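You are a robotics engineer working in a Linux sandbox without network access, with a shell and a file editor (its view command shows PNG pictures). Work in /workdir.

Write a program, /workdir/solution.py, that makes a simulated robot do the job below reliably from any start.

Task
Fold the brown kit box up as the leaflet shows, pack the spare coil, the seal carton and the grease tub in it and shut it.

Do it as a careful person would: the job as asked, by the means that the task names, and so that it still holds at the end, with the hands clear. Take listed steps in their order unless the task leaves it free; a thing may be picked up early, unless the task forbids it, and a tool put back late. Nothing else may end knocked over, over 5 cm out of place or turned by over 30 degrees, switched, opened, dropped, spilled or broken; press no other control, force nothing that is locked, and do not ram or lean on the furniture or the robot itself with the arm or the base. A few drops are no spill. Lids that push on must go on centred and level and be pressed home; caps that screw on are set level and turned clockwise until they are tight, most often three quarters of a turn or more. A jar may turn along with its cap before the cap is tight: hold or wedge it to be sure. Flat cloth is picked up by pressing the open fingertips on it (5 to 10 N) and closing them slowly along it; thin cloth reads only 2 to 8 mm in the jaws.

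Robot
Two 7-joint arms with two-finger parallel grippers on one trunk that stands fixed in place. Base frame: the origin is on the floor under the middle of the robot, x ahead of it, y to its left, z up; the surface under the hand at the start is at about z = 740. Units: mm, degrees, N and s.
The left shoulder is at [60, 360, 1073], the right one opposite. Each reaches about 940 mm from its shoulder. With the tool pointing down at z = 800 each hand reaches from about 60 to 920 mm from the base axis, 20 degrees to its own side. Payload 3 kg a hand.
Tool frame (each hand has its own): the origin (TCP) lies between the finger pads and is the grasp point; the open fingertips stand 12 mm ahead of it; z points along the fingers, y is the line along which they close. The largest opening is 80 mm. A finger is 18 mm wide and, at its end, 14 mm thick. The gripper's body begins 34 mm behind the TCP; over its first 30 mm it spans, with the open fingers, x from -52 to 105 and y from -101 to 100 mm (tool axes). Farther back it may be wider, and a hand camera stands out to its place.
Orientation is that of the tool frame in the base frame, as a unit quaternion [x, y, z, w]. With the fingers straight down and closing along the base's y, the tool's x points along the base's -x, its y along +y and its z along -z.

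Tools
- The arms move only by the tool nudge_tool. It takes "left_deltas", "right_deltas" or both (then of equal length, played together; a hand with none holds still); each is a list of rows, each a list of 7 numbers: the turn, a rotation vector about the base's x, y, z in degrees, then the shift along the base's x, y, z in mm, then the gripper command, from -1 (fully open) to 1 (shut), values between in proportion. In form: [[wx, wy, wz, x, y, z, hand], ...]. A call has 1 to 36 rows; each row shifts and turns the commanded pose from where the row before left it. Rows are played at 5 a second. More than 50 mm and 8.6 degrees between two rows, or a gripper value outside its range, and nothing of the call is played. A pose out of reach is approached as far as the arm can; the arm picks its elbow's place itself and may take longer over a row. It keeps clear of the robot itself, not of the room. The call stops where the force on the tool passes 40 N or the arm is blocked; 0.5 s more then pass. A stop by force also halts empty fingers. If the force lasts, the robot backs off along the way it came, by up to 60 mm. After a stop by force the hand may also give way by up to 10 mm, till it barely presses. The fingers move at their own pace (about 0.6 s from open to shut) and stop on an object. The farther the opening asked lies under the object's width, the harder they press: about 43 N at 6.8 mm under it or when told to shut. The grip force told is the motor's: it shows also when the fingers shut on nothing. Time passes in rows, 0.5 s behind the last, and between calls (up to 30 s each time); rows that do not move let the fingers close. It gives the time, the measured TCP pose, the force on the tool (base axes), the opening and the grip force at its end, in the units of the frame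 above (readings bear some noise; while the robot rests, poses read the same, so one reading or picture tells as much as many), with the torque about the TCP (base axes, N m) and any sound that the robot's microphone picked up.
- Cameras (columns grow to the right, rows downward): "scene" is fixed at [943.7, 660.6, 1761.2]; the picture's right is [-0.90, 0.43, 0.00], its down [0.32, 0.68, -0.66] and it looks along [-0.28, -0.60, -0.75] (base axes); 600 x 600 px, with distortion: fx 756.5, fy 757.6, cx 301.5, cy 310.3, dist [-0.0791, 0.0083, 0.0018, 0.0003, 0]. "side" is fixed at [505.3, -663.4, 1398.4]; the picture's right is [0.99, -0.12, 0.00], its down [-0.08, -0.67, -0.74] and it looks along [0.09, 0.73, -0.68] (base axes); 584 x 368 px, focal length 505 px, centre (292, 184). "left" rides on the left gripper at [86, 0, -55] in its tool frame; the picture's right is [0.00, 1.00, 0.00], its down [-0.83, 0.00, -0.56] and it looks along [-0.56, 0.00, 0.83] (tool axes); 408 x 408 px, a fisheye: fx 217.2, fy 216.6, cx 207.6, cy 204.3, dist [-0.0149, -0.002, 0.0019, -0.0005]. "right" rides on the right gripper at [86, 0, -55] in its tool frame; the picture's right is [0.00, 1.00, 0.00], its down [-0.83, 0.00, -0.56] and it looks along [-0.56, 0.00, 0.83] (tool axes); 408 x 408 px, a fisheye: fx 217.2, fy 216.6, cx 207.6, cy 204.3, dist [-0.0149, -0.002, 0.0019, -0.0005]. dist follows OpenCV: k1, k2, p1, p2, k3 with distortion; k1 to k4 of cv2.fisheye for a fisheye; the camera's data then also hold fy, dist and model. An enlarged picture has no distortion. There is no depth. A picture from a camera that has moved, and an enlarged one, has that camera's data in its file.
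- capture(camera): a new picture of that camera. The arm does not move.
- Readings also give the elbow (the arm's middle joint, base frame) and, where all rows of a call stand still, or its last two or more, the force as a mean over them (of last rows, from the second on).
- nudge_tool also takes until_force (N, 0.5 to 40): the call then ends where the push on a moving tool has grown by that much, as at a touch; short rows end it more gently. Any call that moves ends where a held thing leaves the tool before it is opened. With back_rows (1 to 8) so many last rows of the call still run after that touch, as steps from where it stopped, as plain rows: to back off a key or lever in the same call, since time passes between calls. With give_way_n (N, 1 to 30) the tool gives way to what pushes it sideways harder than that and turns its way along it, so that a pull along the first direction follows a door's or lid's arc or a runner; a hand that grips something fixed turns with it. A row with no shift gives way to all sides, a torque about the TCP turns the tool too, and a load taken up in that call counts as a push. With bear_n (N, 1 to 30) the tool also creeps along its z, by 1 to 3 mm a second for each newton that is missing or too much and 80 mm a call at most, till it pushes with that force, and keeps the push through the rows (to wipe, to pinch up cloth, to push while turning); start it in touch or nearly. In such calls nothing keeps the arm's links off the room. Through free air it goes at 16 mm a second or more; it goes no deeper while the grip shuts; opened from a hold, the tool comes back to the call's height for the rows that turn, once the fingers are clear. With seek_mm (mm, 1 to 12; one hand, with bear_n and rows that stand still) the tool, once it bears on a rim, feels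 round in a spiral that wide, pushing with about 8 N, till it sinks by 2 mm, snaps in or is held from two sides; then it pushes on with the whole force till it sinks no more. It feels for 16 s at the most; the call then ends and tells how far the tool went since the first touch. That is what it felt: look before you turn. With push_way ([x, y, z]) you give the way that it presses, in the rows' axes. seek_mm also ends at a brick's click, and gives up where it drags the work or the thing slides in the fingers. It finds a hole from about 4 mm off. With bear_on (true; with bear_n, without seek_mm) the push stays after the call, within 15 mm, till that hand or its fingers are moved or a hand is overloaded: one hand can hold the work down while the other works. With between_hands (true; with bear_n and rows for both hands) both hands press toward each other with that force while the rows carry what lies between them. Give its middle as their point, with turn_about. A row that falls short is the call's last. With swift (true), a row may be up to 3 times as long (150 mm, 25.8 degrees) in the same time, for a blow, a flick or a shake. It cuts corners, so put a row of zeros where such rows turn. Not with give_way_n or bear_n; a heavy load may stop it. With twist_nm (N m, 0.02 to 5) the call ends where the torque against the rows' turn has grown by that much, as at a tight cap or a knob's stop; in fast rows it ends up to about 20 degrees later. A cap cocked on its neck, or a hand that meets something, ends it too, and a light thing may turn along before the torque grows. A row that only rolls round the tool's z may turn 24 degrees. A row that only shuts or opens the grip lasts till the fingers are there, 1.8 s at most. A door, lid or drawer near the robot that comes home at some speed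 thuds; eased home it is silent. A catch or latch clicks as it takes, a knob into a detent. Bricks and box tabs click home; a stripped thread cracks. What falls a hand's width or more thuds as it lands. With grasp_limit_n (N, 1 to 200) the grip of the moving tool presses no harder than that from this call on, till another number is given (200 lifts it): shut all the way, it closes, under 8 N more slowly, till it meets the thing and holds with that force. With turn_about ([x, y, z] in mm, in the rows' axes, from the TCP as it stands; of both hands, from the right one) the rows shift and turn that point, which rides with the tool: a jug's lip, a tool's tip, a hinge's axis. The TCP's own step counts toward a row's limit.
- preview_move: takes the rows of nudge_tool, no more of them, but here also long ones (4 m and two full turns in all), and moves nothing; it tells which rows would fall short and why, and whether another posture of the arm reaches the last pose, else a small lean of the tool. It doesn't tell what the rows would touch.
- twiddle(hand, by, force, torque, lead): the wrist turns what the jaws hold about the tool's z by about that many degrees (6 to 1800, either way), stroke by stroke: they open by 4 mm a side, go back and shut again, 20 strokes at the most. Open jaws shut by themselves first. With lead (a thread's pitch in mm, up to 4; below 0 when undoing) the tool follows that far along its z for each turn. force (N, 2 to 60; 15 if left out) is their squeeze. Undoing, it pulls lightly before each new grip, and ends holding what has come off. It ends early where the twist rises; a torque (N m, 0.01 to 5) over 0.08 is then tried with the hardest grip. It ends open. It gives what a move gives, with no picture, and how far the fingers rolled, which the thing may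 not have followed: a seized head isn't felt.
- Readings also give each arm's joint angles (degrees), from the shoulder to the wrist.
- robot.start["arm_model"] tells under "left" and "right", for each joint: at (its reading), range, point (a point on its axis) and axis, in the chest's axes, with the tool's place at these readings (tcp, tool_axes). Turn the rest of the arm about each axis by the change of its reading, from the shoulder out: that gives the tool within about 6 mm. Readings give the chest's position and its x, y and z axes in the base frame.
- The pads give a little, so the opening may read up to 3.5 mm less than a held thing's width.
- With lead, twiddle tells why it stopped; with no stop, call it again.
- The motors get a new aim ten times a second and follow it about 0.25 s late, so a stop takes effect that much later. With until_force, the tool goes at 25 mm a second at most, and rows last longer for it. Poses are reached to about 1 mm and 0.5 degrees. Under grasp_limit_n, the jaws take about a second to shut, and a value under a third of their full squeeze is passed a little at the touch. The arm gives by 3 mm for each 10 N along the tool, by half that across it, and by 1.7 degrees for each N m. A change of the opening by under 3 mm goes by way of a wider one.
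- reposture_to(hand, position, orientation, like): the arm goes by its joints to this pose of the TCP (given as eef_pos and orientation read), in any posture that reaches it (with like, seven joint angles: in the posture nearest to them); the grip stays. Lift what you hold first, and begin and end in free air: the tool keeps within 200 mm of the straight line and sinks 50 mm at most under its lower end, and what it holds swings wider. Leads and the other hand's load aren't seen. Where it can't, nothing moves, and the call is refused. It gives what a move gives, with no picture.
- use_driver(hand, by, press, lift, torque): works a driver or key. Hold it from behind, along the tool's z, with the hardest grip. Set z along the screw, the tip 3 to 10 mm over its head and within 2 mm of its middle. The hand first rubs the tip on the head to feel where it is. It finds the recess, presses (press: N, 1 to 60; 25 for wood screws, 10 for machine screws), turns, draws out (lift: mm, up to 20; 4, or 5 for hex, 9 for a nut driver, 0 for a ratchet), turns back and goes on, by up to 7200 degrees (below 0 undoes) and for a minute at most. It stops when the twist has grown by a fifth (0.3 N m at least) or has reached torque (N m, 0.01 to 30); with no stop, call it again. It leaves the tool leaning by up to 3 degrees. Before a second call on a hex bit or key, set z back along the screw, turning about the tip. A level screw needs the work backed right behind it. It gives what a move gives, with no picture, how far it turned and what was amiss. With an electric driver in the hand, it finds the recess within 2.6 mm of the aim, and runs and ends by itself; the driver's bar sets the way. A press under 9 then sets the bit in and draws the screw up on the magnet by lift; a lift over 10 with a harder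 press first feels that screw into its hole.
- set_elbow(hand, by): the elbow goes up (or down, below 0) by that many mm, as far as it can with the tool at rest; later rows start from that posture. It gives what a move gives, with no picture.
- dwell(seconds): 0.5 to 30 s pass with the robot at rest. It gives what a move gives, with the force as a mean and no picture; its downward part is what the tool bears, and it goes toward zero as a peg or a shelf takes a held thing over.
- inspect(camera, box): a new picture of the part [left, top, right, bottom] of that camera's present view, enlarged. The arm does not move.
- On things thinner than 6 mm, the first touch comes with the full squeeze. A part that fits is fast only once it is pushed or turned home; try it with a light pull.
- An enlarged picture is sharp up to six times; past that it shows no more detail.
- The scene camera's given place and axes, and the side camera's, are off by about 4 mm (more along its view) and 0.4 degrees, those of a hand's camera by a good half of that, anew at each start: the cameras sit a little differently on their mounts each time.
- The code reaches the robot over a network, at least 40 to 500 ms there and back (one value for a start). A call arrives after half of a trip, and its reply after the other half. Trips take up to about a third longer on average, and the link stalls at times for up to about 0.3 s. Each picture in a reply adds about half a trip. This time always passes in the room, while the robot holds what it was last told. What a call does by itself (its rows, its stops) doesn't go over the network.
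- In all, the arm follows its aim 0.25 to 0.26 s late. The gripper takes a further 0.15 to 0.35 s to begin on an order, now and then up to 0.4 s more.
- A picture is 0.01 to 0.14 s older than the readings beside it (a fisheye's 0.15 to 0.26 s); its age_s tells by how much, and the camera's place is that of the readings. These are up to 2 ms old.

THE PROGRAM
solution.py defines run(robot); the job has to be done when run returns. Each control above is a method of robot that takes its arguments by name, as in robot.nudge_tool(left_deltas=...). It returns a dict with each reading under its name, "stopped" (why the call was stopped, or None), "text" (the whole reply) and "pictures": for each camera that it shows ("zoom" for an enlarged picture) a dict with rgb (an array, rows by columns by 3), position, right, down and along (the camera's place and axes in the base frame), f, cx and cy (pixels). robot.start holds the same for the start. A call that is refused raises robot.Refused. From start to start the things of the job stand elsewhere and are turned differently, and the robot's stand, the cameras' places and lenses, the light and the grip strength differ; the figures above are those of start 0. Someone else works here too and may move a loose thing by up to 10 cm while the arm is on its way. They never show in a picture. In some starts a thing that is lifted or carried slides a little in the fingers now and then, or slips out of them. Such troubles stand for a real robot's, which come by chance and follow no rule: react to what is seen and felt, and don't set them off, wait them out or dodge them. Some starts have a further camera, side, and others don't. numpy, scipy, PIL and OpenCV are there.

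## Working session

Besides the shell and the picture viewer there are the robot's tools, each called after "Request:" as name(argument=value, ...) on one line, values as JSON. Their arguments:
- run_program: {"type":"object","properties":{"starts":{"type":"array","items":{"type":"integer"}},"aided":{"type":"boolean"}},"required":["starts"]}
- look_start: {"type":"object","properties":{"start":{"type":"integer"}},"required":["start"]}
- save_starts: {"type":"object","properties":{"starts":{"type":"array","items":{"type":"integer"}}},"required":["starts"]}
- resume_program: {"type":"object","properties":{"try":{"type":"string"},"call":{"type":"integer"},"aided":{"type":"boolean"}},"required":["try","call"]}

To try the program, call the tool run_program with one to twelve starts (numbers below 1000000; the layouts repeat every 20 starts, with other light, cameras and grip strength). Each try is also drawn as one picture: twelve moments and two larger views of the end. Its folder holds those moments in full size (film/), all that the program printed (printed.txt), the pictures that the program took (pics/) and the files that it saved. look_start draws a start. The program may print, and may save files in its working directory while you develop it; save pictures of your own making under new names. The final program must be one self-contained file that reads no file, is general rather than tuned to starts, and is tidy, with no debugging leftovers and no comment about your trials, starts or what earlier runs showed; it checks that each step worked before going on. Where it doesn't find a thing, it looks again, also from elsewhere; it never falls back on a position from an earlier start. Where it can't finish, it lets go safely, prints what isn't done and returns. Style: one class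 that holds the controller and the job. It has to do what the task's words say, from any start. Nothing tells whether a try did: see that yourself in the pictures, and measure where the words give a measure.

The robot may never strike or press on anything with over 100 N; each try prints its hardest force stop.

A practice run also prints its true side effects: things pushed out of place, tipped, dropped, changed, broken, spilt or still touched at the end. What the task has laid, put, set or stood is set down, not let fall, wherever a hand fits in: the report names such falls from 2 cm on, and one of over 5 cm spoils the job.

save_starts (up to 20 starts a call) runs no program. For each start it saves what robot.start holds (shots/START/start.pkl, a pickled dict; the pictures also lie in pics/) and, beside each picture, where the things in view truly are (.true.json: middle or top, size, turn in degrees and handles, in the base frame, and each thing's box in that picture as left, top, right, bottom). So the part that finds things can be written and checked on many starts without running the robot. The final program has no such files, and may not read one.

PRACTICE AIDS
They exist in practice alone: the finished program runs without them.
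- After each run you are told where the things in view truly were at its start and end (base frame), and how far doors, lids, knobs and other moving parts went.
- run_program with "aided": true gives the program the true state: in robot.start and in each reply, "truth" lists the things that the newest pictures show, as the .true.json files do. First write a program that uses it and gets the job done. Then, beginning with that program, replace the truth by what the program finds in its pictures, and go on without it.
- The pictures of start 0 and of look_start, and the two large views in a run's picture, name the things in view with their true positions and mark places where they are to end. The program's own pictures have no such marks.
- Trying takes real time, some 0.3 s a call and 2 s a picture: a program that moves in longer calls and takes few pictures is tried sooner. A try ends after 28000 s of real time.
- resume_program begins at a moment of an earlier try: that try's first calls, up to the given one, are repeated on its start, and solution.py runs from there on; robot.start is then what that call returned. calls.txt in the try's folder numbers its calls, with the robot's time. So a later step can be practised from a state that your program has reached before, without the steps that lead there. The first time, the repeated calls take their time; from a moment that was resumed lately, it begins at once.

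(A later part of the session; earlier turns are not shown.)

Request:
run_program(starts=[201,202,203,204,205,207,209,211,213,214,218,219], aided=true)

```text
start 201: the program ran to its end; ended at 1416 s after 662 calls; force stops 2, the hardest at 43 N; side effects: none; picture: runs/047_start201/film.png
truly, at the start (base frame, mm): brown kit box middle [390.0, -89.0, 741.0], turned -114.0 degrees; spare coil middle [427.0, 167.0, 754.0], turned -111.0 degrees; brown kit box inside top [391.0, -90.0, 743.0], turned -114.0 degrees; seal carton middle [531.0, 97.0, 753.0], turned -155.0 degrees; grease tub middle [425.0, -312.0, 754.0], turned 148.0 degrees; lifting eye middle [588.0, 257.0, 773.0], turned -90.0 degrees; sprue bush middle [528.0, 257.0, 761.0], turned -90.0 degrees; return spring middle [588.0, 317.0, 769.0], turned -90.0 degrees; guide pillar middle [528.0, 317.0, 761.0], turned -90.0 degrees; pin holder middle [558.0, 317.0, 754.0], turned -90.0 degrees; brown kit box right lid wing middle [514.0, -248.0, 741.0], turned to 0.0 degrees (shut 90.0, open 0.0); return spring middle [588.0, 377.0, 769.0], turned -90.0 degrees; locating ring middle [438.0, 252.0, 745.0], turned 90.0 degrees; brown kit box lid flap middle [624.0, -195.0, 741.0], turned to 0.0 degrees (shut 90.0, open 0.0); guide pillar middle [528.0, 377.0, 761.0], turned -90.0 degrees; core insert middle [438.0, 315.0, 751.0], turned -90.0 degrees
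truly, at the end (base frame, mm): brown kit box middle [388.0, -58.0, 741.0], turned -91.0 degrees; spare coil middle [416.0, -25.0, 757.0], turned -90.0 degrees; brown kit box inside top [390.0, -58.0, 743.0], turned -91.0 degrees; seal carton middle [362.0, -59.0, 756.0], turned -91.0 degrees; grease tub middle [415.0, -98.0, 756.0], turned 144.0 degrees; brown kit box right lid wing middle [521.0, -136.0, 818.0], turned to 88.4 degrees (shut 90.0, open 0.0); sprue bush middle [528.0, 257.0, 761.0], turned -90.0 degrees; guide pillar middle [528.0, 317.0, 761.0], turned -90.0 degrees; lifting eye middle [588.0, 257.0, 773.0], turned -90.0 degrees; core insert middle [438.0, 315.0, 751.0], turned -90.0 degrees; return spring middle [588.0, 317.0, 769.0], turned -90.0 degrees; locating ring middle [438.0, 252.0, 745.0], turned 90.0 degrees; guide pillar middle [528.0, 377.0, 761.0], turned -90.0 degrees; pin holder middle [558.0, 317.0, 754.0], turned -90.0 degrees; brown kit box lid flap middle [565.0, -59.0, 878.0], turned to 44.9 degrees (shut 90.0, open 0.0); return spring middle [588.0, 377.0, 769.0], turned -90.0 degrees
truly, parts that move: brown kit box right lid wing turns from 90 (shut) to 0 (open) degrees: 0 at the start, 0 to 161.7 on the way, 88.4 at the end; brown kit box lid flap turns from 90 (shut) to 0 (open) degrees: 0 at the start, 0 to 105.2 on the way, 44.9 at the end; brown kit box right back ear turns from 90 (shut) to 0 (open) degrees: 0 at the start, -63.5 to 146.6 on the way, 83.3 at the end; brown kit box back wall turns from 90 (shut) to 0 (open) degrees: -0 at the start, -1.5 to 90.6 on the way, 16.4 at the end; brown kit box lid turns from 90 (shut) to 0 (open) degrees: -0 at the start, -0.4 to 78.3 on the way, 40.6 at the end; brown kit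 box right side turns from 90 (shut) to 0 (open) degrees: 0 at the start, 0 to 156 on the way, 88.8 at the end; brown kit box left back ear turns from 90 (shut) to 0 (open) degrees: 0 at the start, -62.6 to 146.4 on the way, 83.2 at the end; brown kit box left side turns from 90 (shut) to 0 (open) degrees: 0 at the start, 0 to 155.7 on the way, 89.9 at the end

start 202: the program ran to its end; ended at 1495 s after 696 calls; force stops 0; side effects: none; picture: runs/047_start202/film.png
truly, at the start (base frame, mm): brown kit box middle [473.0, -91.0, 741.0], turned -87.0 degrees; spare coil middle [474.0, 64.0, 754.0], turned 155.0 degrees; brown kit box inside top [475.0, -91.0, 743.0], turned -87.0 degrees; seal carton middle [621.0, 98.0, 753.0], turned 0.0 degrees; grease tub middle [370.0, -325.0, 754.0], turned 88.0 degrees; brown kit box left back ear middle [558.0, 16.0, 741.0], turned to 0.0 degrees (shut 90.0, open 0.0); brown kit box right back ear middle [568.0, -189.0, 741.0], turned to 0.0 degrees (shut 90.0, open 0.0); brown kit box left side middle [468.0, 12.0, 741.0], turned to 0.0 degrees (shut 90.0, open 0.0); brown kit box left lid wing middle [647.0, 11.0, 741.0], turned to 0.0 degrees (shut 90.0, open 0.0); brown kit box right side middle [478.0, -194.0, 741.0], turned to 0.0 degrees (shut 90.0, open 0.0); brown kit box right lid wing middle [656.0, -175.0, 741.0], turned to 0.0 degrees (shut 90.0, open 0.0); lifting eye middle [588.0, 307.0, 773.0], turned -90.0 degrees; sprue bush middle [528.0, 307.0, 761.0], turned -90.0 degrees; brown kit box back wall middle [564.0, -87.0, 741.0], turned to -0.0 degrees (shut 90.0, open 0.0); brown kit box lid middle [649.0, -82.0, 741.0], turned to 0.0 degrees (shut 90.0, open 0.0); brown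 kit box left front ear middle [375.0, 7.0, 741.0], turned to -0.0 degrees (shut 90.0, open 0.0)
truly, at the end (base frame, mm): brown kit box middle [403.0, -13.0, 741.0], turned -90.0 degrees; spare coil middle [430.0, 21.0, 757.0], turned 90.0 degrees; brown kit box inside top [405.0, -13.0, 743.0], turned -90.0 degrees; seal carton middle [379.0, -13.0, 756.0], turned 90.0 degrees; grease tub middle [436.0, -46.0, 756.0], turned 87.0 degrees; brown kit box left lid wing middle [408.0, 62.0, 767.0], turned to 94.7 degrees (shut 90.0, open 0.0); brown kit box right lid wing middle [409.0, -89.0, 767.0], turned to 93.5 degrees (shut 90.0, open 0.0); brown kit box left side middle [403.0, 68.0, 763.0], turned to 89.8 degrees (shut 90.0, open 0.0); brown kit box right side middle [404.0, -95.0, 763.0], turned to 89.5 degrees (shut 90.0, open 0.0); brown kit box left back ear middle [469.0, 44.0, 763.0], turned to 89.3 degrees (shut 90.0, open 0.0); brown kit box right back ear middle [470.0, -70.0, 763.0], turned to 89.3 degrees (shut 90.0, open 0.0); brown kit box lid middle [410.0, -13.0, 783.0], turned to 94.3 degrees (shut 90.0, open 0.0); brown kit box left front ear middle [337.0, 41.0, 763.0], turned to 89.5 degrees (shut 90.0, open 0.0); brown kit box right front ear middle [338.0, -68.0, 763.0], turned to 89.5 degrees (shut 90.0, open 0.0); locating ring middle [438.0, 302.0, 745.0], turned 90.0 degrees; sprue bush middle [528.0, 307.0, 761.0], turned -90.0 degrees
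truly, parts that move: brown kit box left back ear turns from 90 (shut) to 0 (open) degrees: 0 at the start, -63.9 to 148.1 on the way, 89.3 at the end; brown kit box right back ear turns from 90 (shut) to 0 (open) degrees: 0 at the start, -63.3 to 147.9 on the way, 89.3 at the end; brown kit box left side turns from 90 (shut) to 0 (open) degrees: 0 at the start, -0.1 to 156.1 on the way, 89.8 at the end; brown kit box left lid wing turns from 90 (shut) to 0 (open) degrees: 0 at the start, -0.1 to 162.6 on the way, 94.7 at the end; brown kit box right side turns from 90 (shut) to 0 (open) degrees: 0 at the start, 0 to 155.9 on the way, 89.5 at the end; brown kit box right lid wing turns from 90 (shut) to 0 (open) degrees: 0 at the start, -0.1 to 160.5 on the way, 93.5 at the end; brown kit box back wall turns from 90 (shut) to 0 (open) degrees: -0 at the start, -1.2 to 90.6 on the way, 87.2 at the end; brown kit box lid turns from 90 (shut) to 0 (open) degrees: 0 at the start, -0.2 to 94.3 on the way, 94.3 at the end

start 203: the program ran to its end; ended at 1232 s after 602 calls; force stops 1, the hardest at 40 N; side effects: none; picture: runs/047_start203/film.png
truly, at the start (base frame, mm): brown kit box middle [412.0, -26.0, 741.0], turned -23.0 degrees; spare coil middle [663.0, 336.0, 754.0], turned 160.0 degrees; brown kit box inside top [413.0, -24.0, 743.0], turned -23.0 degrees; seal carton middle [359.0, 291.0, 753.0], turned 37.0 degrees; grease tub middle [562.0, -177.0, 754.0], turned 168.0 degrees; sprue bush middle [528.0, 407.0, 761.0], turned -90.0 degrees; locating ring middle [438.0, 402.0, 745.0], turned 90.0 degrees; lifting eye middle [588.0, 407.0, 773.0], turned -90.0 degrees; brown kit box lid flap middle [511.0, 212.0, 741.0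], turned to 0.0 degrees (shut 90.0, open 0.0); core insert middle [438.0, 465.0, 751.0], turned -90.0 degrees; brown kit box left lid wing middle [395.0, 175.0, 741.0], turned to 0.0 degrees (shut 90.0, open 0.0); spacer block middle [343.0, 457.0, 757.0], turned -90.0 degrees; guide pillar middle [528.0, 467.0, 761.0], turned -90.0 degrees; brown kit box right front ear middle [471.0, -151.0, 741.0], turned to -0.0 degrees (shut 90.0, open 0.0); return spring middle [588.0, 467.0, 769.0], turned -90.0 degrees; brown kit box lid middle [480.0, 137.0, 741.0], turned to 0.0 degrees (shut 90.0, open 0.0)
truly, at the end (base frame, mm): brown kit box middle [365.0, -1.0, 781.0], turned -91.0 degrees; spare coil middle [663.0, 336.0, 754.0], turned 160.0 degrees; brown kit box inside top [368.0, -1.0, 781.0], turned -91.0 degrees; seal carton middle [359.0, 291.0, 753.0], turned 37.0 degrees; grease tub middle [557.0, -216.0, 754.0], turned 168.0 degrees; sprue bush middle [528.0, 407.0, 761.0], turned -90.0 degrees; lifting eye middle [588.0, 407.0, 773.0], turned -90.0 degrees; locating ring middle [438.0, 402.0, 745.0], turned 90.0 degrees; brown kit box right side middle [377.0, -82.0, 799.0], turned to 89.3 degrees (shut 90.0, open 0.0); brown kit box left side middle [379.0, 81.0, 799.0], turned to 90.4 degrees (shut 90.0, open 0.0); guide pillar middle [528.0, 467.0, 761.0], turned -90.0 degrees; core insert middle [438.0, 465.0, 751.0], turned -90.0 degrees; return spring middle [588.0, 467.0, 769.0], turned -90.0 degrees; brown kit box right lid wing middle [531.0, -78.0, 758.0], turned to 95.4 degrees (shut 90.0, open 0.0); brown kit box left front ear middle [324.0, 54.0, 836.0], turned to 89.6 degrees (shut 90.0, open 0.0); brown kit box right front ear middle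 [323.0, -55.0, 837.0], turned to 89.5 degrees (shut 90.0, open 0.0)
truly, parts that move: brown kit box lid flap turns from 90 (shut) to 0 (open) degrees: 0 at the start, -0.3 to 55 on the way, 9.2 at the end; brown kit box left lid wing turns from 90 (shut) to 0 (open) degrees: 0 at the start, 0 to 160.9 on the way, 94.4 at the end; brown kit box right front ear turns from 90 (shut) to 0 (open) degrees: -0 at the start, -64 to 149.1 on the way, 89.5 at the end; brown kit box lid turns from 90 (shut) to 0 (open) degrees: 0 at the start, -1.6 to 1 on the way, -1.1 at the end; brown kit box right lid wing turns from 90 (shut) to 0 (open) degrees: 0 at the start, -0.1 to 162.5 on the way, 95.4 at the end; brown kit box inner wall turns from 90 (shut) to 0 (open) degrees: 0 at the start, -1.4 to 109.2 on the way, 94.2 at the end; brown kit box wall top turns from 90 (shut) to 0 (open) degrees: -0 at the start, -0.7 to 97.9 on the way, 84.8 at the end; brown kit box front wall turns from 90 (shut) to 0 (open) degrees: -0 at the start, -0.1 to 90.6 on the way, 89.3 at the end

start 204: the program ran to its end; ended at 1447 s after 605 calls; force stops 3, the hardest at 44 N; side effects: none; picture: runs/047_start204/film.png
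truly, at the start (base frame, mm): brown kit box middle [573.0, 26.0, 741.0], turned -104.0 degrees; spare coil middle [573.0, 183.0, 754.0], turned 146.0 degrees; brown kit box inside top [575.0, 26.0, 743.0], turned -104.0 degrees; seal carton middle [719.0, 180.0, 753.0], turned -41.0 degrees; grease tub middle [629.0, -245.0, 754.0], turned 106.0 degrees; brown kit box right back ear middle [636.0, -95.0, 741.0], turned to 0.0 degrees (shut 90.0, open 0.0); brown kit box right side middle [549.0, -74.0, 741.0], turned to 0.0 degrees (shut 90.0, open 0.0); brown kit box right lid wing middle [725.0, -107.0, 741.0], turned to 0.0 degrees (shut 90.0, open 0.0); brown kit box right front ear middle [459.0, -52.0, 741.0], turned to -0.0 degrees (shut 90.0, open 0.0); sprue bush middle [628.0, 357.0, 761.0], turned -90.0 degrees; brown kit box left side middle [598.0, 126.0, 741.0], turned to 0.0 degrees (shut 90.0, open 0.0); lifting eye middle [688.0, 357.0, 773.0], turned -90.0 degrees; brown kit box left front ear middle [508.0, 148.0, 741.0], turned to -0.0 degrees (shut 90.0, open 0.0); brown kit box back wall middle [661.0, 5.0, 741.0], turned to -0.0 degrees (shut 90.0, open 0.0); locating ring middle [538.0, 352.0, 745.0], turned 90.0 degrees; brown kit box lid middle [745.0, -16.0, 741.0], turned to -0.0 degrees (shut 90.0, open 0.0)
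truly, at the end (base frame, mm): brown kit box middle [435.0, 0.0, 741.0], turned -90.0 degrees; spare coil middle [463.0, 36.0, 757.0], turned 90.0 degrees; brown kit box inside top [437.0, 0.0, 743.0], turned -90.0 degrees; seal carton middle [412.0, 1.0, 756.0], turned -90.0 degrees; grease tub middle [465.0, -32.0, 756.0], turned 103.0 degrees; brown kit box right lid wing middle [494.0, -78.0, 834.0], turned to 87.4 degrees (shut 90.0, open 0.0); brown kit box left lid wing middle [495.0, 77.0, 834.0], turned to 86.6 degrees (shut 90.0, open 0.0); locating ring middle [538.0, 352.0, 745.0], turned 90.0 degrees; spacer block middle [443.0, 407.0, 757.0], turned -90.0 degrees; sprue bush middle [628.0, 357.0, 761.0], turned -90.0 degrees; core insert middle [538.0, 415.0, 751.0], turned -90.0 degrees; brown kit box lid flap middle [485.0, 0.0, 914.0], turned to -1.2 degrees (shut 90.0, open 0.0); brown kit box right side middle [435.0, -82.0, 763.0], turned to 88.9 degrees (shut 90.0, open 0.0); brown kit box left side middle [435.0, 82.0, 763.0], turned to 89.4 degrees (shut 90.0, open 0.0); guide pillar middle [628.0, 417.0, 761.0], turned -90.0 degrees; spacer block middle [443.0, 477.0, 757.0], turned -90.0 degrees
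truly, parts that move: brown kit box right back ear turns from 90 (shut) to 0 (open) degrees: 0 at the start, -53.4 to 148.1 on the way, 86.1 at the end; brown kit box right side turns from 90 (shut) to 0 (open) degrees: 0 at the start, 0 to 153 on the way, 88.9 at the end; brown kit box right lid wing turns from 90 (shut) to 0 (open) degrees: 0 at the start, 0 to 162.8 on the way, 87.4 at the end; brown kit box right front ear turns from 90 (shut) to 0 (open) degrees: -0 at the start, -53.4 to 143.9 on the way, 89.5 at the end; brown kit box left side turns from 90 (shut) to 0 (open) degrees: 0 at the start, 0 to 155.9 on the way, 89.4 at the end; brown kit box left front ear turns from 90 (shut) to 0 (open) degrees: -0 at the start, -63 to 149 on the way, 89.5 at the end; brown kit box back wall turns from 90 (shut) to 0 (open) degrees: -0 at the start, -1.3 to 90.6 on the way, 52.6 at the end; brown kit box lid turns from 90 (shut) to 0 (open) degrees: -0 at the start, -0.2 to 92 on the way, 55.6 at the end

start 205: the program ran to its end; ended at 1115 s after 537 calls; force stops 0; side effects: none; picture: runs/047_start205/film.png
truly, at the start (base frame, mm): brown kit box middle [458.0, -85.0, 741.0], turned -102.0 degrees; spare coil middle [360.0, 112.0, 754.0], turned 30.0 degrees; brown kit box inside top [459.0, -86.0, 743.0], turned -102.0 degrees; seal carton middle [637.0, 60.0, 753.0], turned 18.0 degrees; grease tub middle [516.0, -310.0, 754.0], turned 111.0 degrees; brown kit box right side middle [436.0, -186.0, 741.0], turned to 0.0 degrees (shut 90.0, open 0.0); brown kit box right back ear middle [524.0, -205.0, 741.0], turned to 0.0 degrees (shut 90.0, open 0.0); sprue bush middle [528.0, 257.0, 761.0], turned -90.0 degrees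; lifting eye middle [588.0, 257.0, 773.0], turned -90.0 degrees; brown kit box right front ear middle [345.0, -167.0, 741.0], turned to -0.0 degrees (shut 90.0, open 0.0); brown kit box right lid wing middle [613.0, -214.0, 741.0], turned to 0.0 degrees (shut 90.0, open 0.0); brown kit box left side middle [479.0, 16.0, 741.0], turned to 0.0 degrees (shut 90.0, open 0.0); brown kit box back wall middle [546.0, -104.0, 741.0], turned to -0.0 degrees (shut 90.0, open 0.0); locating ring middle [438.0, 252.0, 745.0], turned 90.0 degrees; brown kit box left front ear middle [388.0, 35.0, 741.0], turned to -0.0 degrees (shut 90.0, open 0.0); brown kit box left back ear middle [567.0, -4.0, 741.0], turned to 0.0 degrees (shut 90.0, open 0.0)
truly, at the end (base frame, mm): brown kit box middle [403.0, -58.0, 741.0], turned -90.0 degrees; spare coil middle [427.0, -25.0, 757.0], turned 89.0 degrees; brown kit box inside top [405.0, -58.0, 743.0], turned -90.0 degrees; seal carton middle [378.0, -57.0, 756.0], turned 89.0 degrees; grease tub middle [435.0, -91.0, 756.0], turned 107.0 degrees; brown kit box right lid wing middle [408.0, -134.0, 766.0], turned to 94.1 degrees (shut 90.0, open 0.0); brown kit box left lid wing middle [409.0, 18.0, 766.0], turned to 93.7 degrees (shut 90.0, open 0.0); brown kit box right side middle [403.0, -140.0, 763.0], turned to 89.5 degrees (shut 90.0, open 0.0); brown kit box left side middle [404.0, 24.0, 763.0], turned to 89.5 degrees (shut 90.0, open 0.0); brown kit box right back ear middle [469.0, -116.0, 763.0], turned to 89.4 degrees (shut 90.0, open 0.0); brown kit box left back ear middle [470.0, -1.0, 763.0], turned to 89.3 degrees (shut 90.0, open 0.0); brown kit box lid middle [410.0, -58.0, 782.0], turned to 94.9 degrees (shut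 90.0, open 0.0); brown kit box right front ear middle [337.0, -113.0, 763.0], turned to 89.5 degrees (shut 90.0, open 0.0); brown kit box left front ear middle [338.0, -3.0, 763.0], turned to 89.5 degrees (shut 90.0, open 0.0); locating ring middle [438.0, 252.0, 745.0], turned 90.0 degrees; sprue bush middle [528.0, 257.0, 761.0], turned -90.0 degrees
truly, parts that move: brown kit box right side turns from 90 (shut) to 0 (open) degrees: 0 at the start, 0 to 155.4 on the way, 89.5 at the end; brown kit box right back ear turns from 90 (shut) to 0 (open) degrees: 0 at the start, -61.6 to 145.1 on the way, 89.4 at the end; brown kit box right front ear turns from 90 (shut) to 0 (open) degrees: -0 at the start, -61.6 to 145.9 on the way, 89.5 at the end; brown kit box right lid wing turns from 90 (shut) to 0 (open) degrees: 0 at the start, 0 to 161.8 on the way, 94.1 at the end; brown kit box left side turns from 90 (shut) to 0 (open) degrees: 0 at the start, -0.1 to 153.4 on the way, 89.5 at the end; brown kit box back wall turns from 90 (shut) to 0 (open) degrees: -0 at the start, -1 to 90.6 on the way, 87.2 at the end; brown kit box left front ear turns from 90 (shut) to 0 (open) degrees: -0 at the start, -54.9 to 150.2 on the way, 89.5 at the end; brown kit box left back ear turns from 90 (shut) to 0 (open) degrees: 0 at the start, -54.9 to 148.1 on the way, 89.3 at the end

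start 207: the program ran to its end; ended at 1346 s after 621 calls; force stops 1, the hardest at 53 N; side effects: none; picture: runs/047_start207/film.png
truly, at the start (base frame, mm): brown kit box middle [469.0, 36.0, 741.0], turned -83.0 degrees; spare coil middle [591.0, 187.0, 754.0], turned -26.0 degrees; brown kit box inside top [471.0, 36.0, 743.0], turned -83.0 degrees; seal carton middle [378.0, 203.0, 753.0], turned -110.0 degrees; grease tub middle [458.0, -159.0, 754.0], turned 169.0 degrees; lifting eye middle [588.0, 307.0, 773.0], turned -90.0 degrees; sprue bush middle [528.0, 307.0, 761.0], turned -90.0 degrees; return spring middle [588.0, 367.0, 769.0], turned -90.0 degrees; guide pillar middle [528.0, 367.0, 761.0], turned -90.0 degrees; pin holder middle [558.0, 367.0, 754.0], turned -90.0 degrees; return spring middle [588.0, 427.0, 769.0], turned -90.0 degrees; brown kit box left lid wing middle [635.0, 150.0, 741.0], turned to 0.0 degrees (shut 90.0, open 0.0); brown kit box left back ear middle [546.0, 149.0, 741.0], turned to 0.0 degrees (shut 90.0, open 0.0); guide pillar middle [528.0, 427.0, 761.0], turned -90.0 degrees; locating ring middle [438.0, 302.0, 745.0], turned 90.0 degrees; core insert middle [438.0, 365.0, 751.0], turned -90.0 degrees
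truly, at the end (base frame, mm): brown kit box middle [322.0, -13.0, 741.0], turned -92.0 degrees; spare coil middle [361.0, 21.0, 757.0], turned -92.0 degrees; brown kit box inside top [323.0, -13.0, 743.0], turned -92.0 degrees; seal carton middle [298.0, -13.0, 756.0], turned -91.0 degrees; grease tub middle [354.0, -45.0, 756.0], turned 167.0 degrees; brown kit box right lid wing middle [435.0, -92.0, 826.0], turned to 96.0 degrees (shut 90.0, open 0.0); brown kit box right side middle [319.0, -95.0, 763.0], turned to 89.2 degrees (shut 90.0, open 0.0); brown kit box left side middle [324.0, 69.0, 763.0], turned to 89.5 degrees (shut 90.0, open 0.0); brown kit box left lid wing middle [439.0, 59.0, 826.0], turned to 94.7 degrees (shut 90.0, open 0.0); brown kit box left front ear middle [257.0, 43.0, 763.0], turned to 89.5 degrees (shut 90.0, open 0.0); brown kit box right front ear middle [254.0, -66.0, 763.0], turned to 89.5 degrees (shut 90.0, open 0.0); brown kit box right back ear middle [388.0, -73.0, 763.0], turned to 83.3 degrees (shut 90.0, open 0.0); brown kit box wall top middle [256.0, -11.0, 785.0], turned to 82.4 degrees (shut 90.0, open 0.0); brown kit box left back ear middle [392.0, 42.0, 763.0], turned to 83.4 degrees (shut 90.0, open 0.0); brown kit box lid flap middle [462.0, -17.0, 893.0], turned to 53.4 degrees (shut 90.0, open 0.0); brown kit box inner wall middle [259.0, -11.0, 764.0], turned to 96.5 degrees (shut 90.0, open 0.0)
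truly, parts that move: brown kit box left lid wing turns from 90 (shut) to 0 (open) degrees: 0 at the start, 0 to 162 on the way, 94.7 at the end; brown kit box left back ear turns from 90 (shut) to 0 (open) degrees: 0 at the start, -56.5 to 144.9 on the way, 83.4 at the end; brown kit box left side turns from 90 (shut) to 0 (open) degrees: 0 at the start, 0 to 153.9 on the way, 89.5 at the end; brown kit box right side turns from 90 (shut) to 0 (open) degrees: 0 at the start, 0 to 156.1 on the way, 89.2 at the end; brown kit box left front ear turns from 90 (shut) to 0 (open) degrees: -0 at the start, -56.6 to 147.3 on the way, 89.5 at the end; brown kit box right front ear turns from 90 (shut) to 0 (open) degrees: -0 at the start, -64 to 147.6 on the way, 89.5 at the end; brown kit box right back ear turns from 90 (shut) to 0 (open) degrees: 0 at the start, -64 to 146.5 on the way, 83.3 at the end; brown kit box front wall turns from 90 (shut) to 0 (open) degrees: -0 at the start, -0.1 to 90.6 on the way, 89.4 at the end

start 209: the program ran to its end; ended at 1343 s after 650 calls; force stops 0; side effects: none; picture: runs/047_start209/film.png
truly, at the start (base frame, mm): brown kit box middle [448.0, -30.0, 741.0], turned -119.0 degrees; spare coil middle [700.0, 80.0, 754.0], turned -46.0 degrees; brown kit box inside top [450.0, -31.0, 743.0], turned -119.0 degrees; seal carton middle [676.0, 196.0, 753.0], turned 65.0 degrees; grease tub middle [482.0, -263.0, 754.0], turned 146.0 degrees; lifting eye middle [638.0, 357.0, 773.0], turned -90.0 degrees; sprue bush middle [578.0, 357.0, 761.0], turned -90.0 degrees; brown kit box right lid wing middle [561.0, -197.0, 741.0], turned to 0.0 degrees (shut 90.0, open 0.0); return spring middle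 [638.0, 417.0, 769.0], turned -90.0 degrees; guide pillar middle [578.0, 417.0, 761.0], turned -90.0 degrees; pin holder middle [608.0, 417.0, 754.0], turned -90.0 degrees; locating ring middle [488.0, 352.0, 745.0], turned 90.0 degrees; brown kit box lid flap middle [674.0, -153.0, 741.0], turned to 0.0 degrees (shut 90.0, open 0.0); return spring middle [638.0, 477.0, 769.0], turned -90.0 degrees; core insert middle [488.0, 415.0, 751.0], turned -90.0 degrees; brown kit box right back ear middle [478.0, -163.0, 741.0], turned to 0.0 degrees (shut 90.0, open 0.0)
truly, at the end (base frame, mm): brown kit box middle [401.0, 2.0, 741.0], turned -90.0 degrees; spare coil middle [438.0, 37.0, 757.0], turned -91.0 degrees; brown kit box inside top [403.0, 2.0, 743.0], turned -90.0 degrees; seal carton middle [378.0, 3.0, 756.0], turned 89.0 degrees; grease tub middle [435.0, -31.0, 756.0], turned 146.0 degrees; brown kit box left lid wing middle [406.0, 78.0, 766.0], turned to 94.0 degrees (shut 90.0, open 0.0); brown kit box right lid wing middle [405.0, -74.0, 766.0], turned to 94.7 degrees (shut 90.0, open 0.0); brown kit box left side middle [401.0, 84.0, 763.0], turned to 89.7 degrees (shut 90.0, open 0.0); brown kit box right side middle [400.0, -80.0, 763.0], turned to 89.4 degrees (shut 90.0, open 0.0); brown kit box right back ear middle [467.0, -56.0, 763.0], turned to 89.4 degrees (shut 90.0, open 0.0); brown kit box left back ear middle [467.0, 59.0, 763.0], turned to 89.3 degrees (shut 90.0, open 0.0); brown kit box lid middle [408.0, 2.0, 783.0], turned to 94.5 degrees (shut 90.0, open 0.0); brown kit box left front ear middle [335.0, 57.0, 763.0], turned to 89.5 degrees (shut 90.0, open 0.0); brown kit box right front ear middle [335.0, -52.0, 763.0], turned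 to 89.5 degrees (shut 90.0, open 0.0); brown kit box back wall middle [471.0, 2.0, 763.0], turned to 87.2 degrees (shut 90.0, open 0.0); brown kit box wall top middle [335.0, 2.0, 785.0], turned to 85.3 degrees (shut 90.0, open 0.0)
truly, parts that move: brown kit box right lid wing turns from 90 (shut) to 0 (open) degrees: 0 at the start, -0.1 to 162.8 on the way, 94.7 at the end; brown kit box lid flap turns from 90 (shut) to 0 (open) degrees: 0 at the start, 0 to 103.1 on the way, 85.1 at the end; brown kit box right back ear turns from 90 (shut) to 0 (open) degrees: 0 at the start, -63.8 to 145.6 on the way, 89.4 at the end; brown kit box right side turns from 90 (shut) to 0 (open) degrees: 0 at the start, 0 to 156.1 on the way, 89.4 at the end; brown kit box left front ear turns from 90 (shut) to 0 (open) degrees: -0 at the start, -63.4 to 153.4 on the way, 89.5 at the end; brown kit box back wall turns from 90 (shut) to 0 (open) degrees: -0 at the start, -1.9 to 90.6 on the way, 87.2 at the end; brown kit box left side turns from 90 (shut) to 0 (open) degrees: 0 at the start, 0 to 156 on the way, 89.7 at the end; brown kit box lid turns from 90 (shut) to 0 (open) degrees: -0 at the start, -0.2 to 94.5 on the way, 94.5 at the end

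start 211: the program ran to its end; ended at 1384 s after 626 calls; force stops 0; side effects: none; picture: runs/047_start211/film.png
truly, at the start (base frame, mm): brown kit box middle [622.0, -6.0, 741.0], turned -156.0 degrees; spare coil middle [424.0, 155.0, 754.0], turned -179.0 degrees; brown kit box inside top [622.0, -8.0, 743.0], turned -156.0 degrees; seal carton middle [663.0, 307.0, 753.0], turned 137.0 degrees; grease tub middle [458.0, -99.0, 754.0], turned -92.0 degrees; brown kit box right back ear middle [565.0, -131.0, 741.0], turned to 0.0 degrees (shut 90.0, open 0.0); brown kit box right lid wing middle [611.0, -208.0, 741.0], turned to 0.0 degrees (shut 90.0, open 0.0); brown kit box back wall middle [659.0, -89.0, 741.0], turned to -0.0 degrees (shut 90.0, open 0.0); brown kit box lid middle [695.0, -167.0, 741.0], turned to 0.0 degrees (shut 90.0, open 0.0); brown kit box right side middle [528.0, -49.0, 741.0], turned to 0.0 degrees (shut 90.0, open 0.0); brown kit box lid flap middle [728.0, -241.0, 741.0], turned to 0.0 degrees (shut 90.0, open 0.0); brown kit box left lid wing middle [780.0, -131.0, 741.0], turned to 0.0 degrees (shut 90.0, open 0.0); brown kit box right front ear middle [489.0, 36.0, 741.0], turned to -0.0 degrees (shut 90.0, open 0.0); brown kit box left back ear middle [753.0, -46.0, 741.0], turned to 0.0 degrees (shut 90.0, open 0.0); locating ring middle [538.0, 402.0, 745.0], turned 90.0 degrees; sprue bush middle [628.0, 407.0, 761.0], turned -90.0 degrees
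truly, at the end (base frame, mm): brown kit box middle [405.0, 14.0, 741.0], turned -95.0 degrees; spare coil middle [400.0, 225.0, 754.0], turned -90.0 degrees; brown kit box inside top [407.0, 13.0, 743.0], turned -95.0 degrees; seal carton middle [663.0, 307.0, 753.0], turned 137.0 degrees; grease tub middle [700.0, -255.0, 754.0], turned -92.0 degrees; brown kit box right lid wing middle [543.0, -75.0, 822.0], turned to 93.8 degrees (shut 90.0, open 0.0); brown kit box left lid wing middle [556.0, 75.0, 821.0], turned to 100.0 degrees (shut 90.0, open 0.0); locating ring middle [538.0, 402.0, 745.0], turned 90.0 degrees; spacer block middle [443.0, 457.0, 757.0], turned -90.0 degrees; sprue bush middle [628.0, 407.0, 761.0], turned -90.0 degrees; brown kit box left side middle [412.0, 95.0, 763.0], turned to 89.0 degrees (shut 90.0, open 0.0); core insert middle [538.0, 465.0, 751.0], turned -90.0 degrees; brown kit box left back ear middle [478.0, 65.0, 763.0], turned to 83.8 degrees (shut 90.0, open 0.0); brown kit box right side middle [398.0, -68.0, 763.0], turned to 88.7 degrees (shut 90.0, open 0.0); brown kit box right back ear middle [468.0, -50.0, 763.0], turned to 83.3 degrees (shut 90.0, open 0.0); brown kit box lid flap middle [604.0, -4.0, 865.0], turned to 58.1 degrees (shut 90.0, open 0.0)
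truly, parts that move: brown kit box right back ear turns from 90 (shut) to 0 (open) degrees: 0 at the start, -61.7 to 146 on the way, 83.3 at the end; brown kit box right lid wing turns from 90 (shut) to 0 (open) degrees: 0 at the start, -0.1 to 160.6 on the way, 93.8 at the end; brown kit box back wall turns from 90 (shut) to 0 (open) degrees: -0 at the start, -0.6 to 83.6 on the way, 35.6 at the end; brown kit box lid turns from 90 (shut) to 0 (open) degrees: 0 at the start, -0.1 to 6.5 on the way, 4.1 at the end; brown kit box right side turns from 90 (shut) to 0 (open) degrees: 0 at the start, 0 to 155.5 on the way, 88.7 at the end; brown kit box lid flap turns from 90 (shut) to 0 (open) degrees: 0 at the start, 0 to 105.1 on the way, 58.1 at the end; brown kit box left lid wing turns from 90 (shut) to 0 (open) degrees: 0 at the start, -0.1 to 170 on the way, 100 at the end; brown kit box right front ear turns from 90 (shut) to 0 (open) degrees: -0 at the start, -61.8 to 151.7 on the way, 89.5 at the end

start 213: the program ran to its end; ended at 816 s after 424 calls; force stops 0; side effects: none; picture: runs/047_start213/film.png
truly, at the start (base frame, mm): brown kit box middle [588.0, -136.0, 741.0], turned -88.0 degrees; spare coil middle [616.0, 134.0, 754.0], turned 9.0 degrees; brown kit box inside top [590.0, -136.0, 743.0], turned -88.0 degrees; seal carton middle [493.0, 162.0, 753.0], turned 170.0 degrees; grease tub middle [653.0, -320.0, 754.0], turned -125.0 degrees; brown kit box right front ear middle [499.0, -242.0, 741.0], turned to -0.0 degrees (shut 90.0, open 0.0); brown kit box right side middle [592.0, -239.0, 741.0], turned to 0.0 degrees (shut 90.0, open 0.0); sprue bush middle [678.0, 257.0, 761.0], turned -90.0 degrees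; brown kit box wall top middle [473.0, -140.0, 741.0], turned to -0.0 degrees (shut 90.0, open 0.0); brown kit box front wall middle [498.0, -139.0, 741.0], turned to -0.0 degrees (shut 90.0, open 0.0); brown kit box inner wall middle [448.0, -141.0, 741.0], turned to 0.0 degrees (shut 90.0, open 0.0); lifting eye middle [738.0, 257.0, 773.0], turned -90.0 degrees; locating ring middle [588.0, 252.0, 745.0], turned 90.0 degrees; guide pillar middle [678.0, 317.0, 761.0], turned -90.0 degrees; brown kit box right back ear middle [682.0, -235.0, 741.0], turned to 0.0 degrees (shut 90.0, open 0.0); core insert middle [588.0, 315.0, 751.0], turned -90.0 degrees
truly, at the end (base frame, mm): brown kit box middle [577.0, -80.0, 742.0], turned -93.0 degrees; spare coil middle [614.0, 156.0, 754.0], turned 90.0 degrees; brown kit box inside top [579.0, -80.0, 743.0], turned -93.0 degrees; seal carton middle [493.0, 162.0, 753.0], turned 170.0 degrees; grease tub middle [653.0, -320.0, 754.0], turned -125.0 degrees; spacer block middle [493.0, 307.0, 757.0], turned -90.0 degrees; spacer block middle [493.0, 377.0, 757.0], turned -90.0 degrees; core insert middle [588.0, 315.0, 751.0], turned -90.0 degrees; brown kit box right front ear middle [505.0, -134.0, 766.0], turned to 82.3 degrees (shut 90.0, open 0.0); locating ring middle [588.0, 252.0, 745.0], turned 90.0 degrees; brown kit box right side middle [573.0, -164.0, 763.0], turned to 83.1 degrees (shut 90.0, open 0.0); core insert middle [588.0, 377.0, 751.0], turned -90.0 degrees; sprue bush middle [678.0, 257.0, 761.0], turned -90.0 degrees; guide pillar middle [678.0, 317.0, 761.0], turned -90.0 degrees; brown kit box right back ear middle [644.0, -144.0, 766.0], turned to 80.0 degrees (shut 90.0, open 0.0); guide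 pillar middle [678.0, 377.0, 761.0], turned -90.0 degrees
truly, parts that move: brown kit box right front ear turns from 90 (shut) to 0 (open) degrees: -0 at the start, -54.6 to 145.4 on the way, 82.3 at the end; brown kit box right side turns from 90 (shut) to 0 (open) degrees: 0 at the start, 0 to 153.3 on the way, 83.1 at the end; brown kit box wall top turns from 90 (shut) to 0 (open) degrees: -0 at the start, -0.8 to 9.7 on the way, -0.5 at the end; brown kit box front wall turns from 90 (shut) to 0 (open) degrees: -0 at the start, -0.1 to 14.8 on the way, 1.3 at the end; brown kit box inner wall turns from 90 (shut) to 0 (open) degrees: 0 at the start, -0.4 to 8.4 on the way, -0.2 at the end; brown kit box right back ear turns from 90 (shut) to 0 (open) degrees: 0 at the start, -54.6 to 141.1 on the way, 80 at the end; brown kit box left front ear turns from 90 (shut) to 0 (open) degrees: -0 at the start, -57.7 to 151.6 on the way, 85.7 at the end; brown kit box left back ear turns from 90 (shut) to 0 (open) degrees: 0 at the start, -57.6 to 147.2 on the way, 84.4 at the end

start 214: the program ran to its end; ended at 1165 s after 527 calls; force stops 0; side effects: none; picture: runs/047_start214/film.png
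truly, at the start (base frame, mm): brown kit box middle [589.0, 61.0, 741.0], turned -110.0 degrees; spare coil middle [456.0, 232.0, 754.0], turned -113.0 degrees; brown kit box inside top [591.0, 60.0, 743.0], turned -110.0 degrees; seal carton middle [533.0, 322.0, 753.0], turned -36.0 degrees; grease tub middle [526.0, -262.0, 754.0], turned 34.0 degrees; brown kit box left front ear middle [538.0, 189.0, 741.0], turned to -0.0 degrees (shut 90.0, open 0.0); brown kit box right back ear middle [638.0, -67.0, 741.0], turned to 0.0 degrees (shut 90.0, open 0.0); spacer block middle [443.0, 457.0, 757.0], turned -90.0 degrees; locating ring middle [538.0, 402.0, 745.0], turned 90.0 degrees; brown kit box right side middle [553.0, -36.0, 741.0], turned to 0.0 degrees (shut 90.0, open 0.0); brown kit box inner wall middle [458.0, 109.0, 741.0], turned to 0.0 degrees (shut 90.0, open 0.0); brown kit box wall top middle [481.0, 101.0, 741.0], turned to -0.0 degrees (shut 90.0, open 0.0); brown kit box right lid wing middle [724.0, -89.0, 741.0], turned to 0.0 degrees (shut 90.0, open 0.0); brown kit box front wall middle [504.0, 92.0, 741.0], turned to -0.0 degrees (shut 90.0, open 0.0); core insert middle [538.0, 465.0, 751.0], turned -90.0 degrees; sprue bush middle [628.0, 407.0, 761.0], turned -90.0 degrees
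truly, at the end (base frame, mm): brown kit box middle [451.0, 2.0, 741.0], turned -90.0 degrees; spare coil middle [487.0, 36.0, 757.0], turned -90.0 degrees; brown kit box inside top [453.0, 2.0, 743.0], turned -90.0 degrees; seal carton middle [425.0, 1.0, 756.0], turned -90.0 degrees; grease tub middle [484.0, -30.0, 756.0], turned 35.0 degrees; brown kit box right lid wing middle [456.0, -74.0, 767.0], turned to 93.6 degrees (shut 90.0, open 0.0); brown kit box left lid wing middle [456.0, 78.0, 767.0], turned to 93.4 degrees (shut 90.0, open 0.0); brown kit box right side middle [451.0, -79.0, 763.0], turned to 89.5 degrees (shut 90.0, open 0.0); brown kit box left side middle [451.0, 84.0, 763.0], turned to 89.8 degrees (shut 90.0, open 0.0); brown kit box left back ear middle [517.0, 60.0, 763.0], turned to 89.3 degrees (shut 90.0, open 0.0); brown kit box right back ear middle [517.0, -55.0, 763.0], turned to 89.3 degrees (shut 90.0, open 0.0); brown kit box lid middle [459.0, 2.0, 783.0], turned to 94.4 degrees (shut 90.0, open 0.0); brown kit box right front ear middle [386.0, -52.0, 763.0], turned to 89.5 degrees (shut 90.0, open 0.0); brown kit box left front ear middle [385.0, 57.0, 763.0], turned to 89.5 degrees (shut 90.0, open 0.0); brown kit box back wall middle [522.0, 2.0, 763.0], turned to 87.2 degrees (shut 90.0, open 0.0); brown kit box wall top middle [385.0, 2.0, 785.0], turned to 84.6 degrees (shut 90.0, open 0.0)
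truly, parts that move: brown kit box left front ear turns from 90 (shut) to 0 (open) degrees: -0 at the start, -62.9 to 147.1 on the way, 89.5 at the end; brown kit box right back ear turns from 90 (shut) to 0 (open) degrees: 0 at the start, -62.1 to 146.7 on the way, 89.3 at the end; brown kit box right side turns from 90 (shut) to 0 (open) degrees: 0 at the start, 0 to 155.6 on the way, 89.5 at the end; brown kit box inner wall turns from 90 (shut) to 0 (open) degrees: 0 at the start, -4.4 to 108.5 on the way, 94.4 at the end; brown kit box wall top turns from 90 (shut) to 0 (open) degrees: -0 at the start, -0.7 to 97.9 on the way, 84.6 at the end; brown kit box right lid wing turns from 90 (shut) to 0 (open) degrees: 0 at the start, -0.1 to 161.2 on the way, 93.6 at the end; brown kit box front wall turns from 90 (shut) to 0 (open) degrees: -0 at the start, -0.1 to 90.6 on the way, 89.3 at the end; brown kit box left side turns from 90 (shut) to 0 (open) degrees: 0 at the start, 0 to 155.8 on the way, 89.8 at the end

start 218: the program ran to its end; ended at 207 s after 103 calls; force stops 0; side effects: none; picture: runs/047_start218/film.png
truly, at the start (base frame, mm): brown kit box middle [707.0, -101.0, 741.0], turned 87.0 degrees; spare coil middle [563.0, 164.0, 754.0], turned -12.0 degrees; brown kit box inside top [705.0, -101.0, 743.0], turned 87.0 degrees; seal carton middle [679.0, 137.0, 753.0], turned 109.0 degrees; grease tub middle [618.0, -287.0, 754.0], turned 105.0 degrees; brown kit box right back ear middle [622.0, 6.0, 741.0], turned to 0.0 degrees (shut 90.0, open 0.0); brown kit box left back ear middle [613.0, -200.0, 741.0], turned to 0.0 degrees (shut 90.0, open 0.0); brown kit box right lid wing middle [532.0, 0.0, 741.0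], turned to 0.0 degrees (shut 90.0, open 0.0); locating ring middle [588.0, 302.0, 745.0], turned 90.0 degrees; sprue bush middle [678.0, 307.0, 761.0], turned -90.0 degrees; brown kit box left lid wing middle [524.0, -186.0, 741.0], turned to 0.0 degrees (shut 90.0, open 0.0); brown kit box left side middle [703.0, -204.0, 741.0], turned to 0.0 degrees (shut 90.0, open 0.0); lifting eye middle [738.0, 307.0, 773.0], turned -90.0 degrees; brown kit box right side middle [712.0, 2.0, 741.0], turned to 0.0 degrees (shut 90.0, open 0.0); spacer block middle [493.0, 357.0, 757.0], turned -90.0 degrees; core insert middle [588.0, 365.0, 751.0], turned -90.0 degrees
truly, at the end (base frame, mm): brown kit box middle [671.0, -24.0, 742.0], turned 87.0 degrees; spare coil middle [561.0, 193.0, 754.0], turned -90.0 degrees; brown kit box inside top [669.0, -24.0, 743.0], turned 87.0 degrees; seal carton middle [675.0, 195.0, 753.0], turned 90.0 degrees; grease tub middle [618.0, -287.0, 754.0], turned 105.0 degrees; spacer block middle [493.0, 357.0, 757.0], turned -90.0 degrees; locating ring middle [588.0, 302.0, 745.0], turned 90.0 degrees; spacer block middle [493.0, 427.0, 757.0], turned -90.0 degrees; core insert middle [588.0, 365.0, 751.0], turned -90.0 degrees; sprue bush middle [678.0, 307.0, 761.0], turned -90.0 degrees; core insert middle [588.0, 427.0, 751.0], turned -90.0 degrees; brown kit box left lid wing middle [487.0, -108.0, 742.0], turned to -0.0 degrees (shut 90.0, open 0.0); brown kit box left back ear middle [576.0, -122.0, 742.0], turned to -0.0 degrees (shut 90.0, open 0.0); guide pillar middle [678.0, 367.0, 761.0], turned -90.0 degrees; brown kit box right lid wing middle [497.0, 78.0, 742.0], turned to -0.1 degrees (shut 90.0, open 0.0); brown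 kit box right back ear middle [586.0, 83.0, 742.0], turned to -0.0 degrees (shut 90.0, open 0.0)
truly, parts that move: brown kit box right back ear turns from 90 (shut) to 0 (open) degrees: 0 at the start, -0.1 to 0 on the way, -0 at the end; brown kit box left back ear turns from 90 (shut) to 0 (open) degrees: 0 at the start, -0.1 to 0 on the way, -0 at the end; brown kit box right lid wing turns from 90 (shut) to 0 (open) degrees: 0 at the start, -0.1 to 0 on the way, -0.1 at the end; brown kit box left lid wing turns from 90 (shut) to 0 (open) degrees: 0 at the start, 0 to 0 on the way, -0 at the end; brown kit box left side turns from 90 (shut) to 0 (open) degrees: 0 at the start, 0 to 0 on the way, 0 at the end; brown kit box right side turns from 90 (shut) to 0 (open) degrees: 0 at the start, 0 to 0 on the way, -0 at the end; brown kit box lid flap turns from 90 (shut) to 0 (open) degrees: 0 at the start, 0 to 0 on the way, -0 at the end; brown kit box lid turns from 90 (shut) to 0 (open) degrees: 0 at the start, 0 to 0 on the way, 0 at the end

start 219: the program ran to its end; ended at 1461 s after 707 calls; force stops 1, the hardest at 47 N; side effects: kit coil on the floor; kit seals on the floor; kit grease on the floor; kit grease was dropped, not set down; picture: runs/047_start219/film.png
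truly, at the start (base frame, mm): brown kit box middle [547.0, -62.0, 741.0], turned -103.0 degrees; spare coil middle [745.0, 146.0, 754.0], turned -26.0 degrees; brown kit box inside top [548.0, -63.0, 743.0], turned -103.0 degrees; seal carton middle [470.0, 219.0, 753.0], turned -147.0 degrees; grease tub middle [506.0, -337.0, 754.0], turned 171.0 degrees; sprue bush middle [628.0, 307.0, 761.0], turned -90.0 degrees; lifting eye middle [688.0, 307.0, 773.0], turned -90.0 degrees; brown kit box right back ear middle [612.0, -182.0, 741.0], turned to 0.0 degrees (shut 90.0, open 0.0); brown kit box right lid wing middle [701.0, -192.0, 741.0], turned to 0.0 degrees (shut 90.0, open 0.0); guide pillar middle [628.0, 367.0, 761.0], turned -90.0 degrees; locating ring middle [538.0, 302.0, 745.0], turned 90.0 degrees; return spring middle [688.0, 367.0, 769.0], turned -90.0 degrees; brown kit box right side middle [524.0, -163.0, 741.0], turned to 0.0 degrees (shut 90.0, open 0.0); core insert middle [538.0, 365.0, 751.0], turned -90.0 degrees; pin holder middle [658.0, 367.0, 754.0], turned -90.0 degrees; brown kit box back wall middle [635.0, -82.0, 741.0], turned to -0.0 degrees (shut 90.0, open 0.0)
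truly, at the end (base frame, mm): brown kit box middle [535.0, -630.0, 68.0], turned -20.0 degrees; spare coil middle [482.0, -653.0, 14.0], turned -56.0 degrees; brown kit box inside top [534.0, -632.0, 68.0], turned -20.0 degrees; seal carton middle [527.0, -616.0, 13.0], turned -2.0 degrees; grease tub middle [1068.0, -1403.0, 21.0], turned -116.0 degrees; sprue bush middle [628.0, 307.0, 761.0], turned -90.0 degrees; lifting eye middle [688.0, 307.0, 773.0], turned -90.0 degrees; locating ring middle [538.0, 302.0, 745.0], turned 90.0 degrees; guide pillar middle [628.0, 367.0, 761.0], turned -90.0 degrees; return spring middle [688.0, 367.0, 769.0], turned -90.0 degrees; pin holder middle [658.0, 367.0, 754.0], turned -90.0 degrees; core insert middle [538.0, 365.0, 751.0], turned -90.0 degrees; guide pillar middle [628.0, 427.0, 761.0], turned -90.0 degrees; return spring middle [688.0, 427.0, 769.0], turned -90.0 degrees; spacer block middle [443.0, 357.0, 757.0], turned -90.0 degrees; core insert middle [538.0, 427.0, 751.0], turned -90.0 degrees
truly, parts that move: brown kit box right back ear turns from 90 (shut) to 0 (open) degrees: 0 at the start, -55.6 to 149.5 on the way, 48.1 at the end; brown kit box right lid wing turns from 90 (shut) to 0 (open) degrees: 0 at the start, -0.1 to 161.9 on the way, 67.8 at the end; brown kit box right side turns from 90 (shut) to 0 (open) degrees: 0 at the start, 0 to 153.6 on the way, 88.6 at the end; brown kit box back wall turns from 90 (shut) to 0 (open) degrees: -0 at the start, -9.6 to 90.6 on the way, -9.6 at the end; brown kit box right front ear turns from 90 (shut) to 0 (open) degrees: -0 at the start, -55.6 to 145.6 on the way, 89.7 at the end; brown kit box left front ear turns from 90 (shut) to 0 (open)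 degrees: -0 at the start, -56.7 to 151.7 on the way, 89.5 at the end; brown kit box front wall turns from 90 (shut) to 0 (open) degrees: -0 at the start, -0.1 to 90.8 on the way, 89.4 at the end; brown kit box wall top turns from 90 (shut) to 0 (open) degrees: -0 at the start, -0.8 to 97.8 on the way, 83.6 at the end
```

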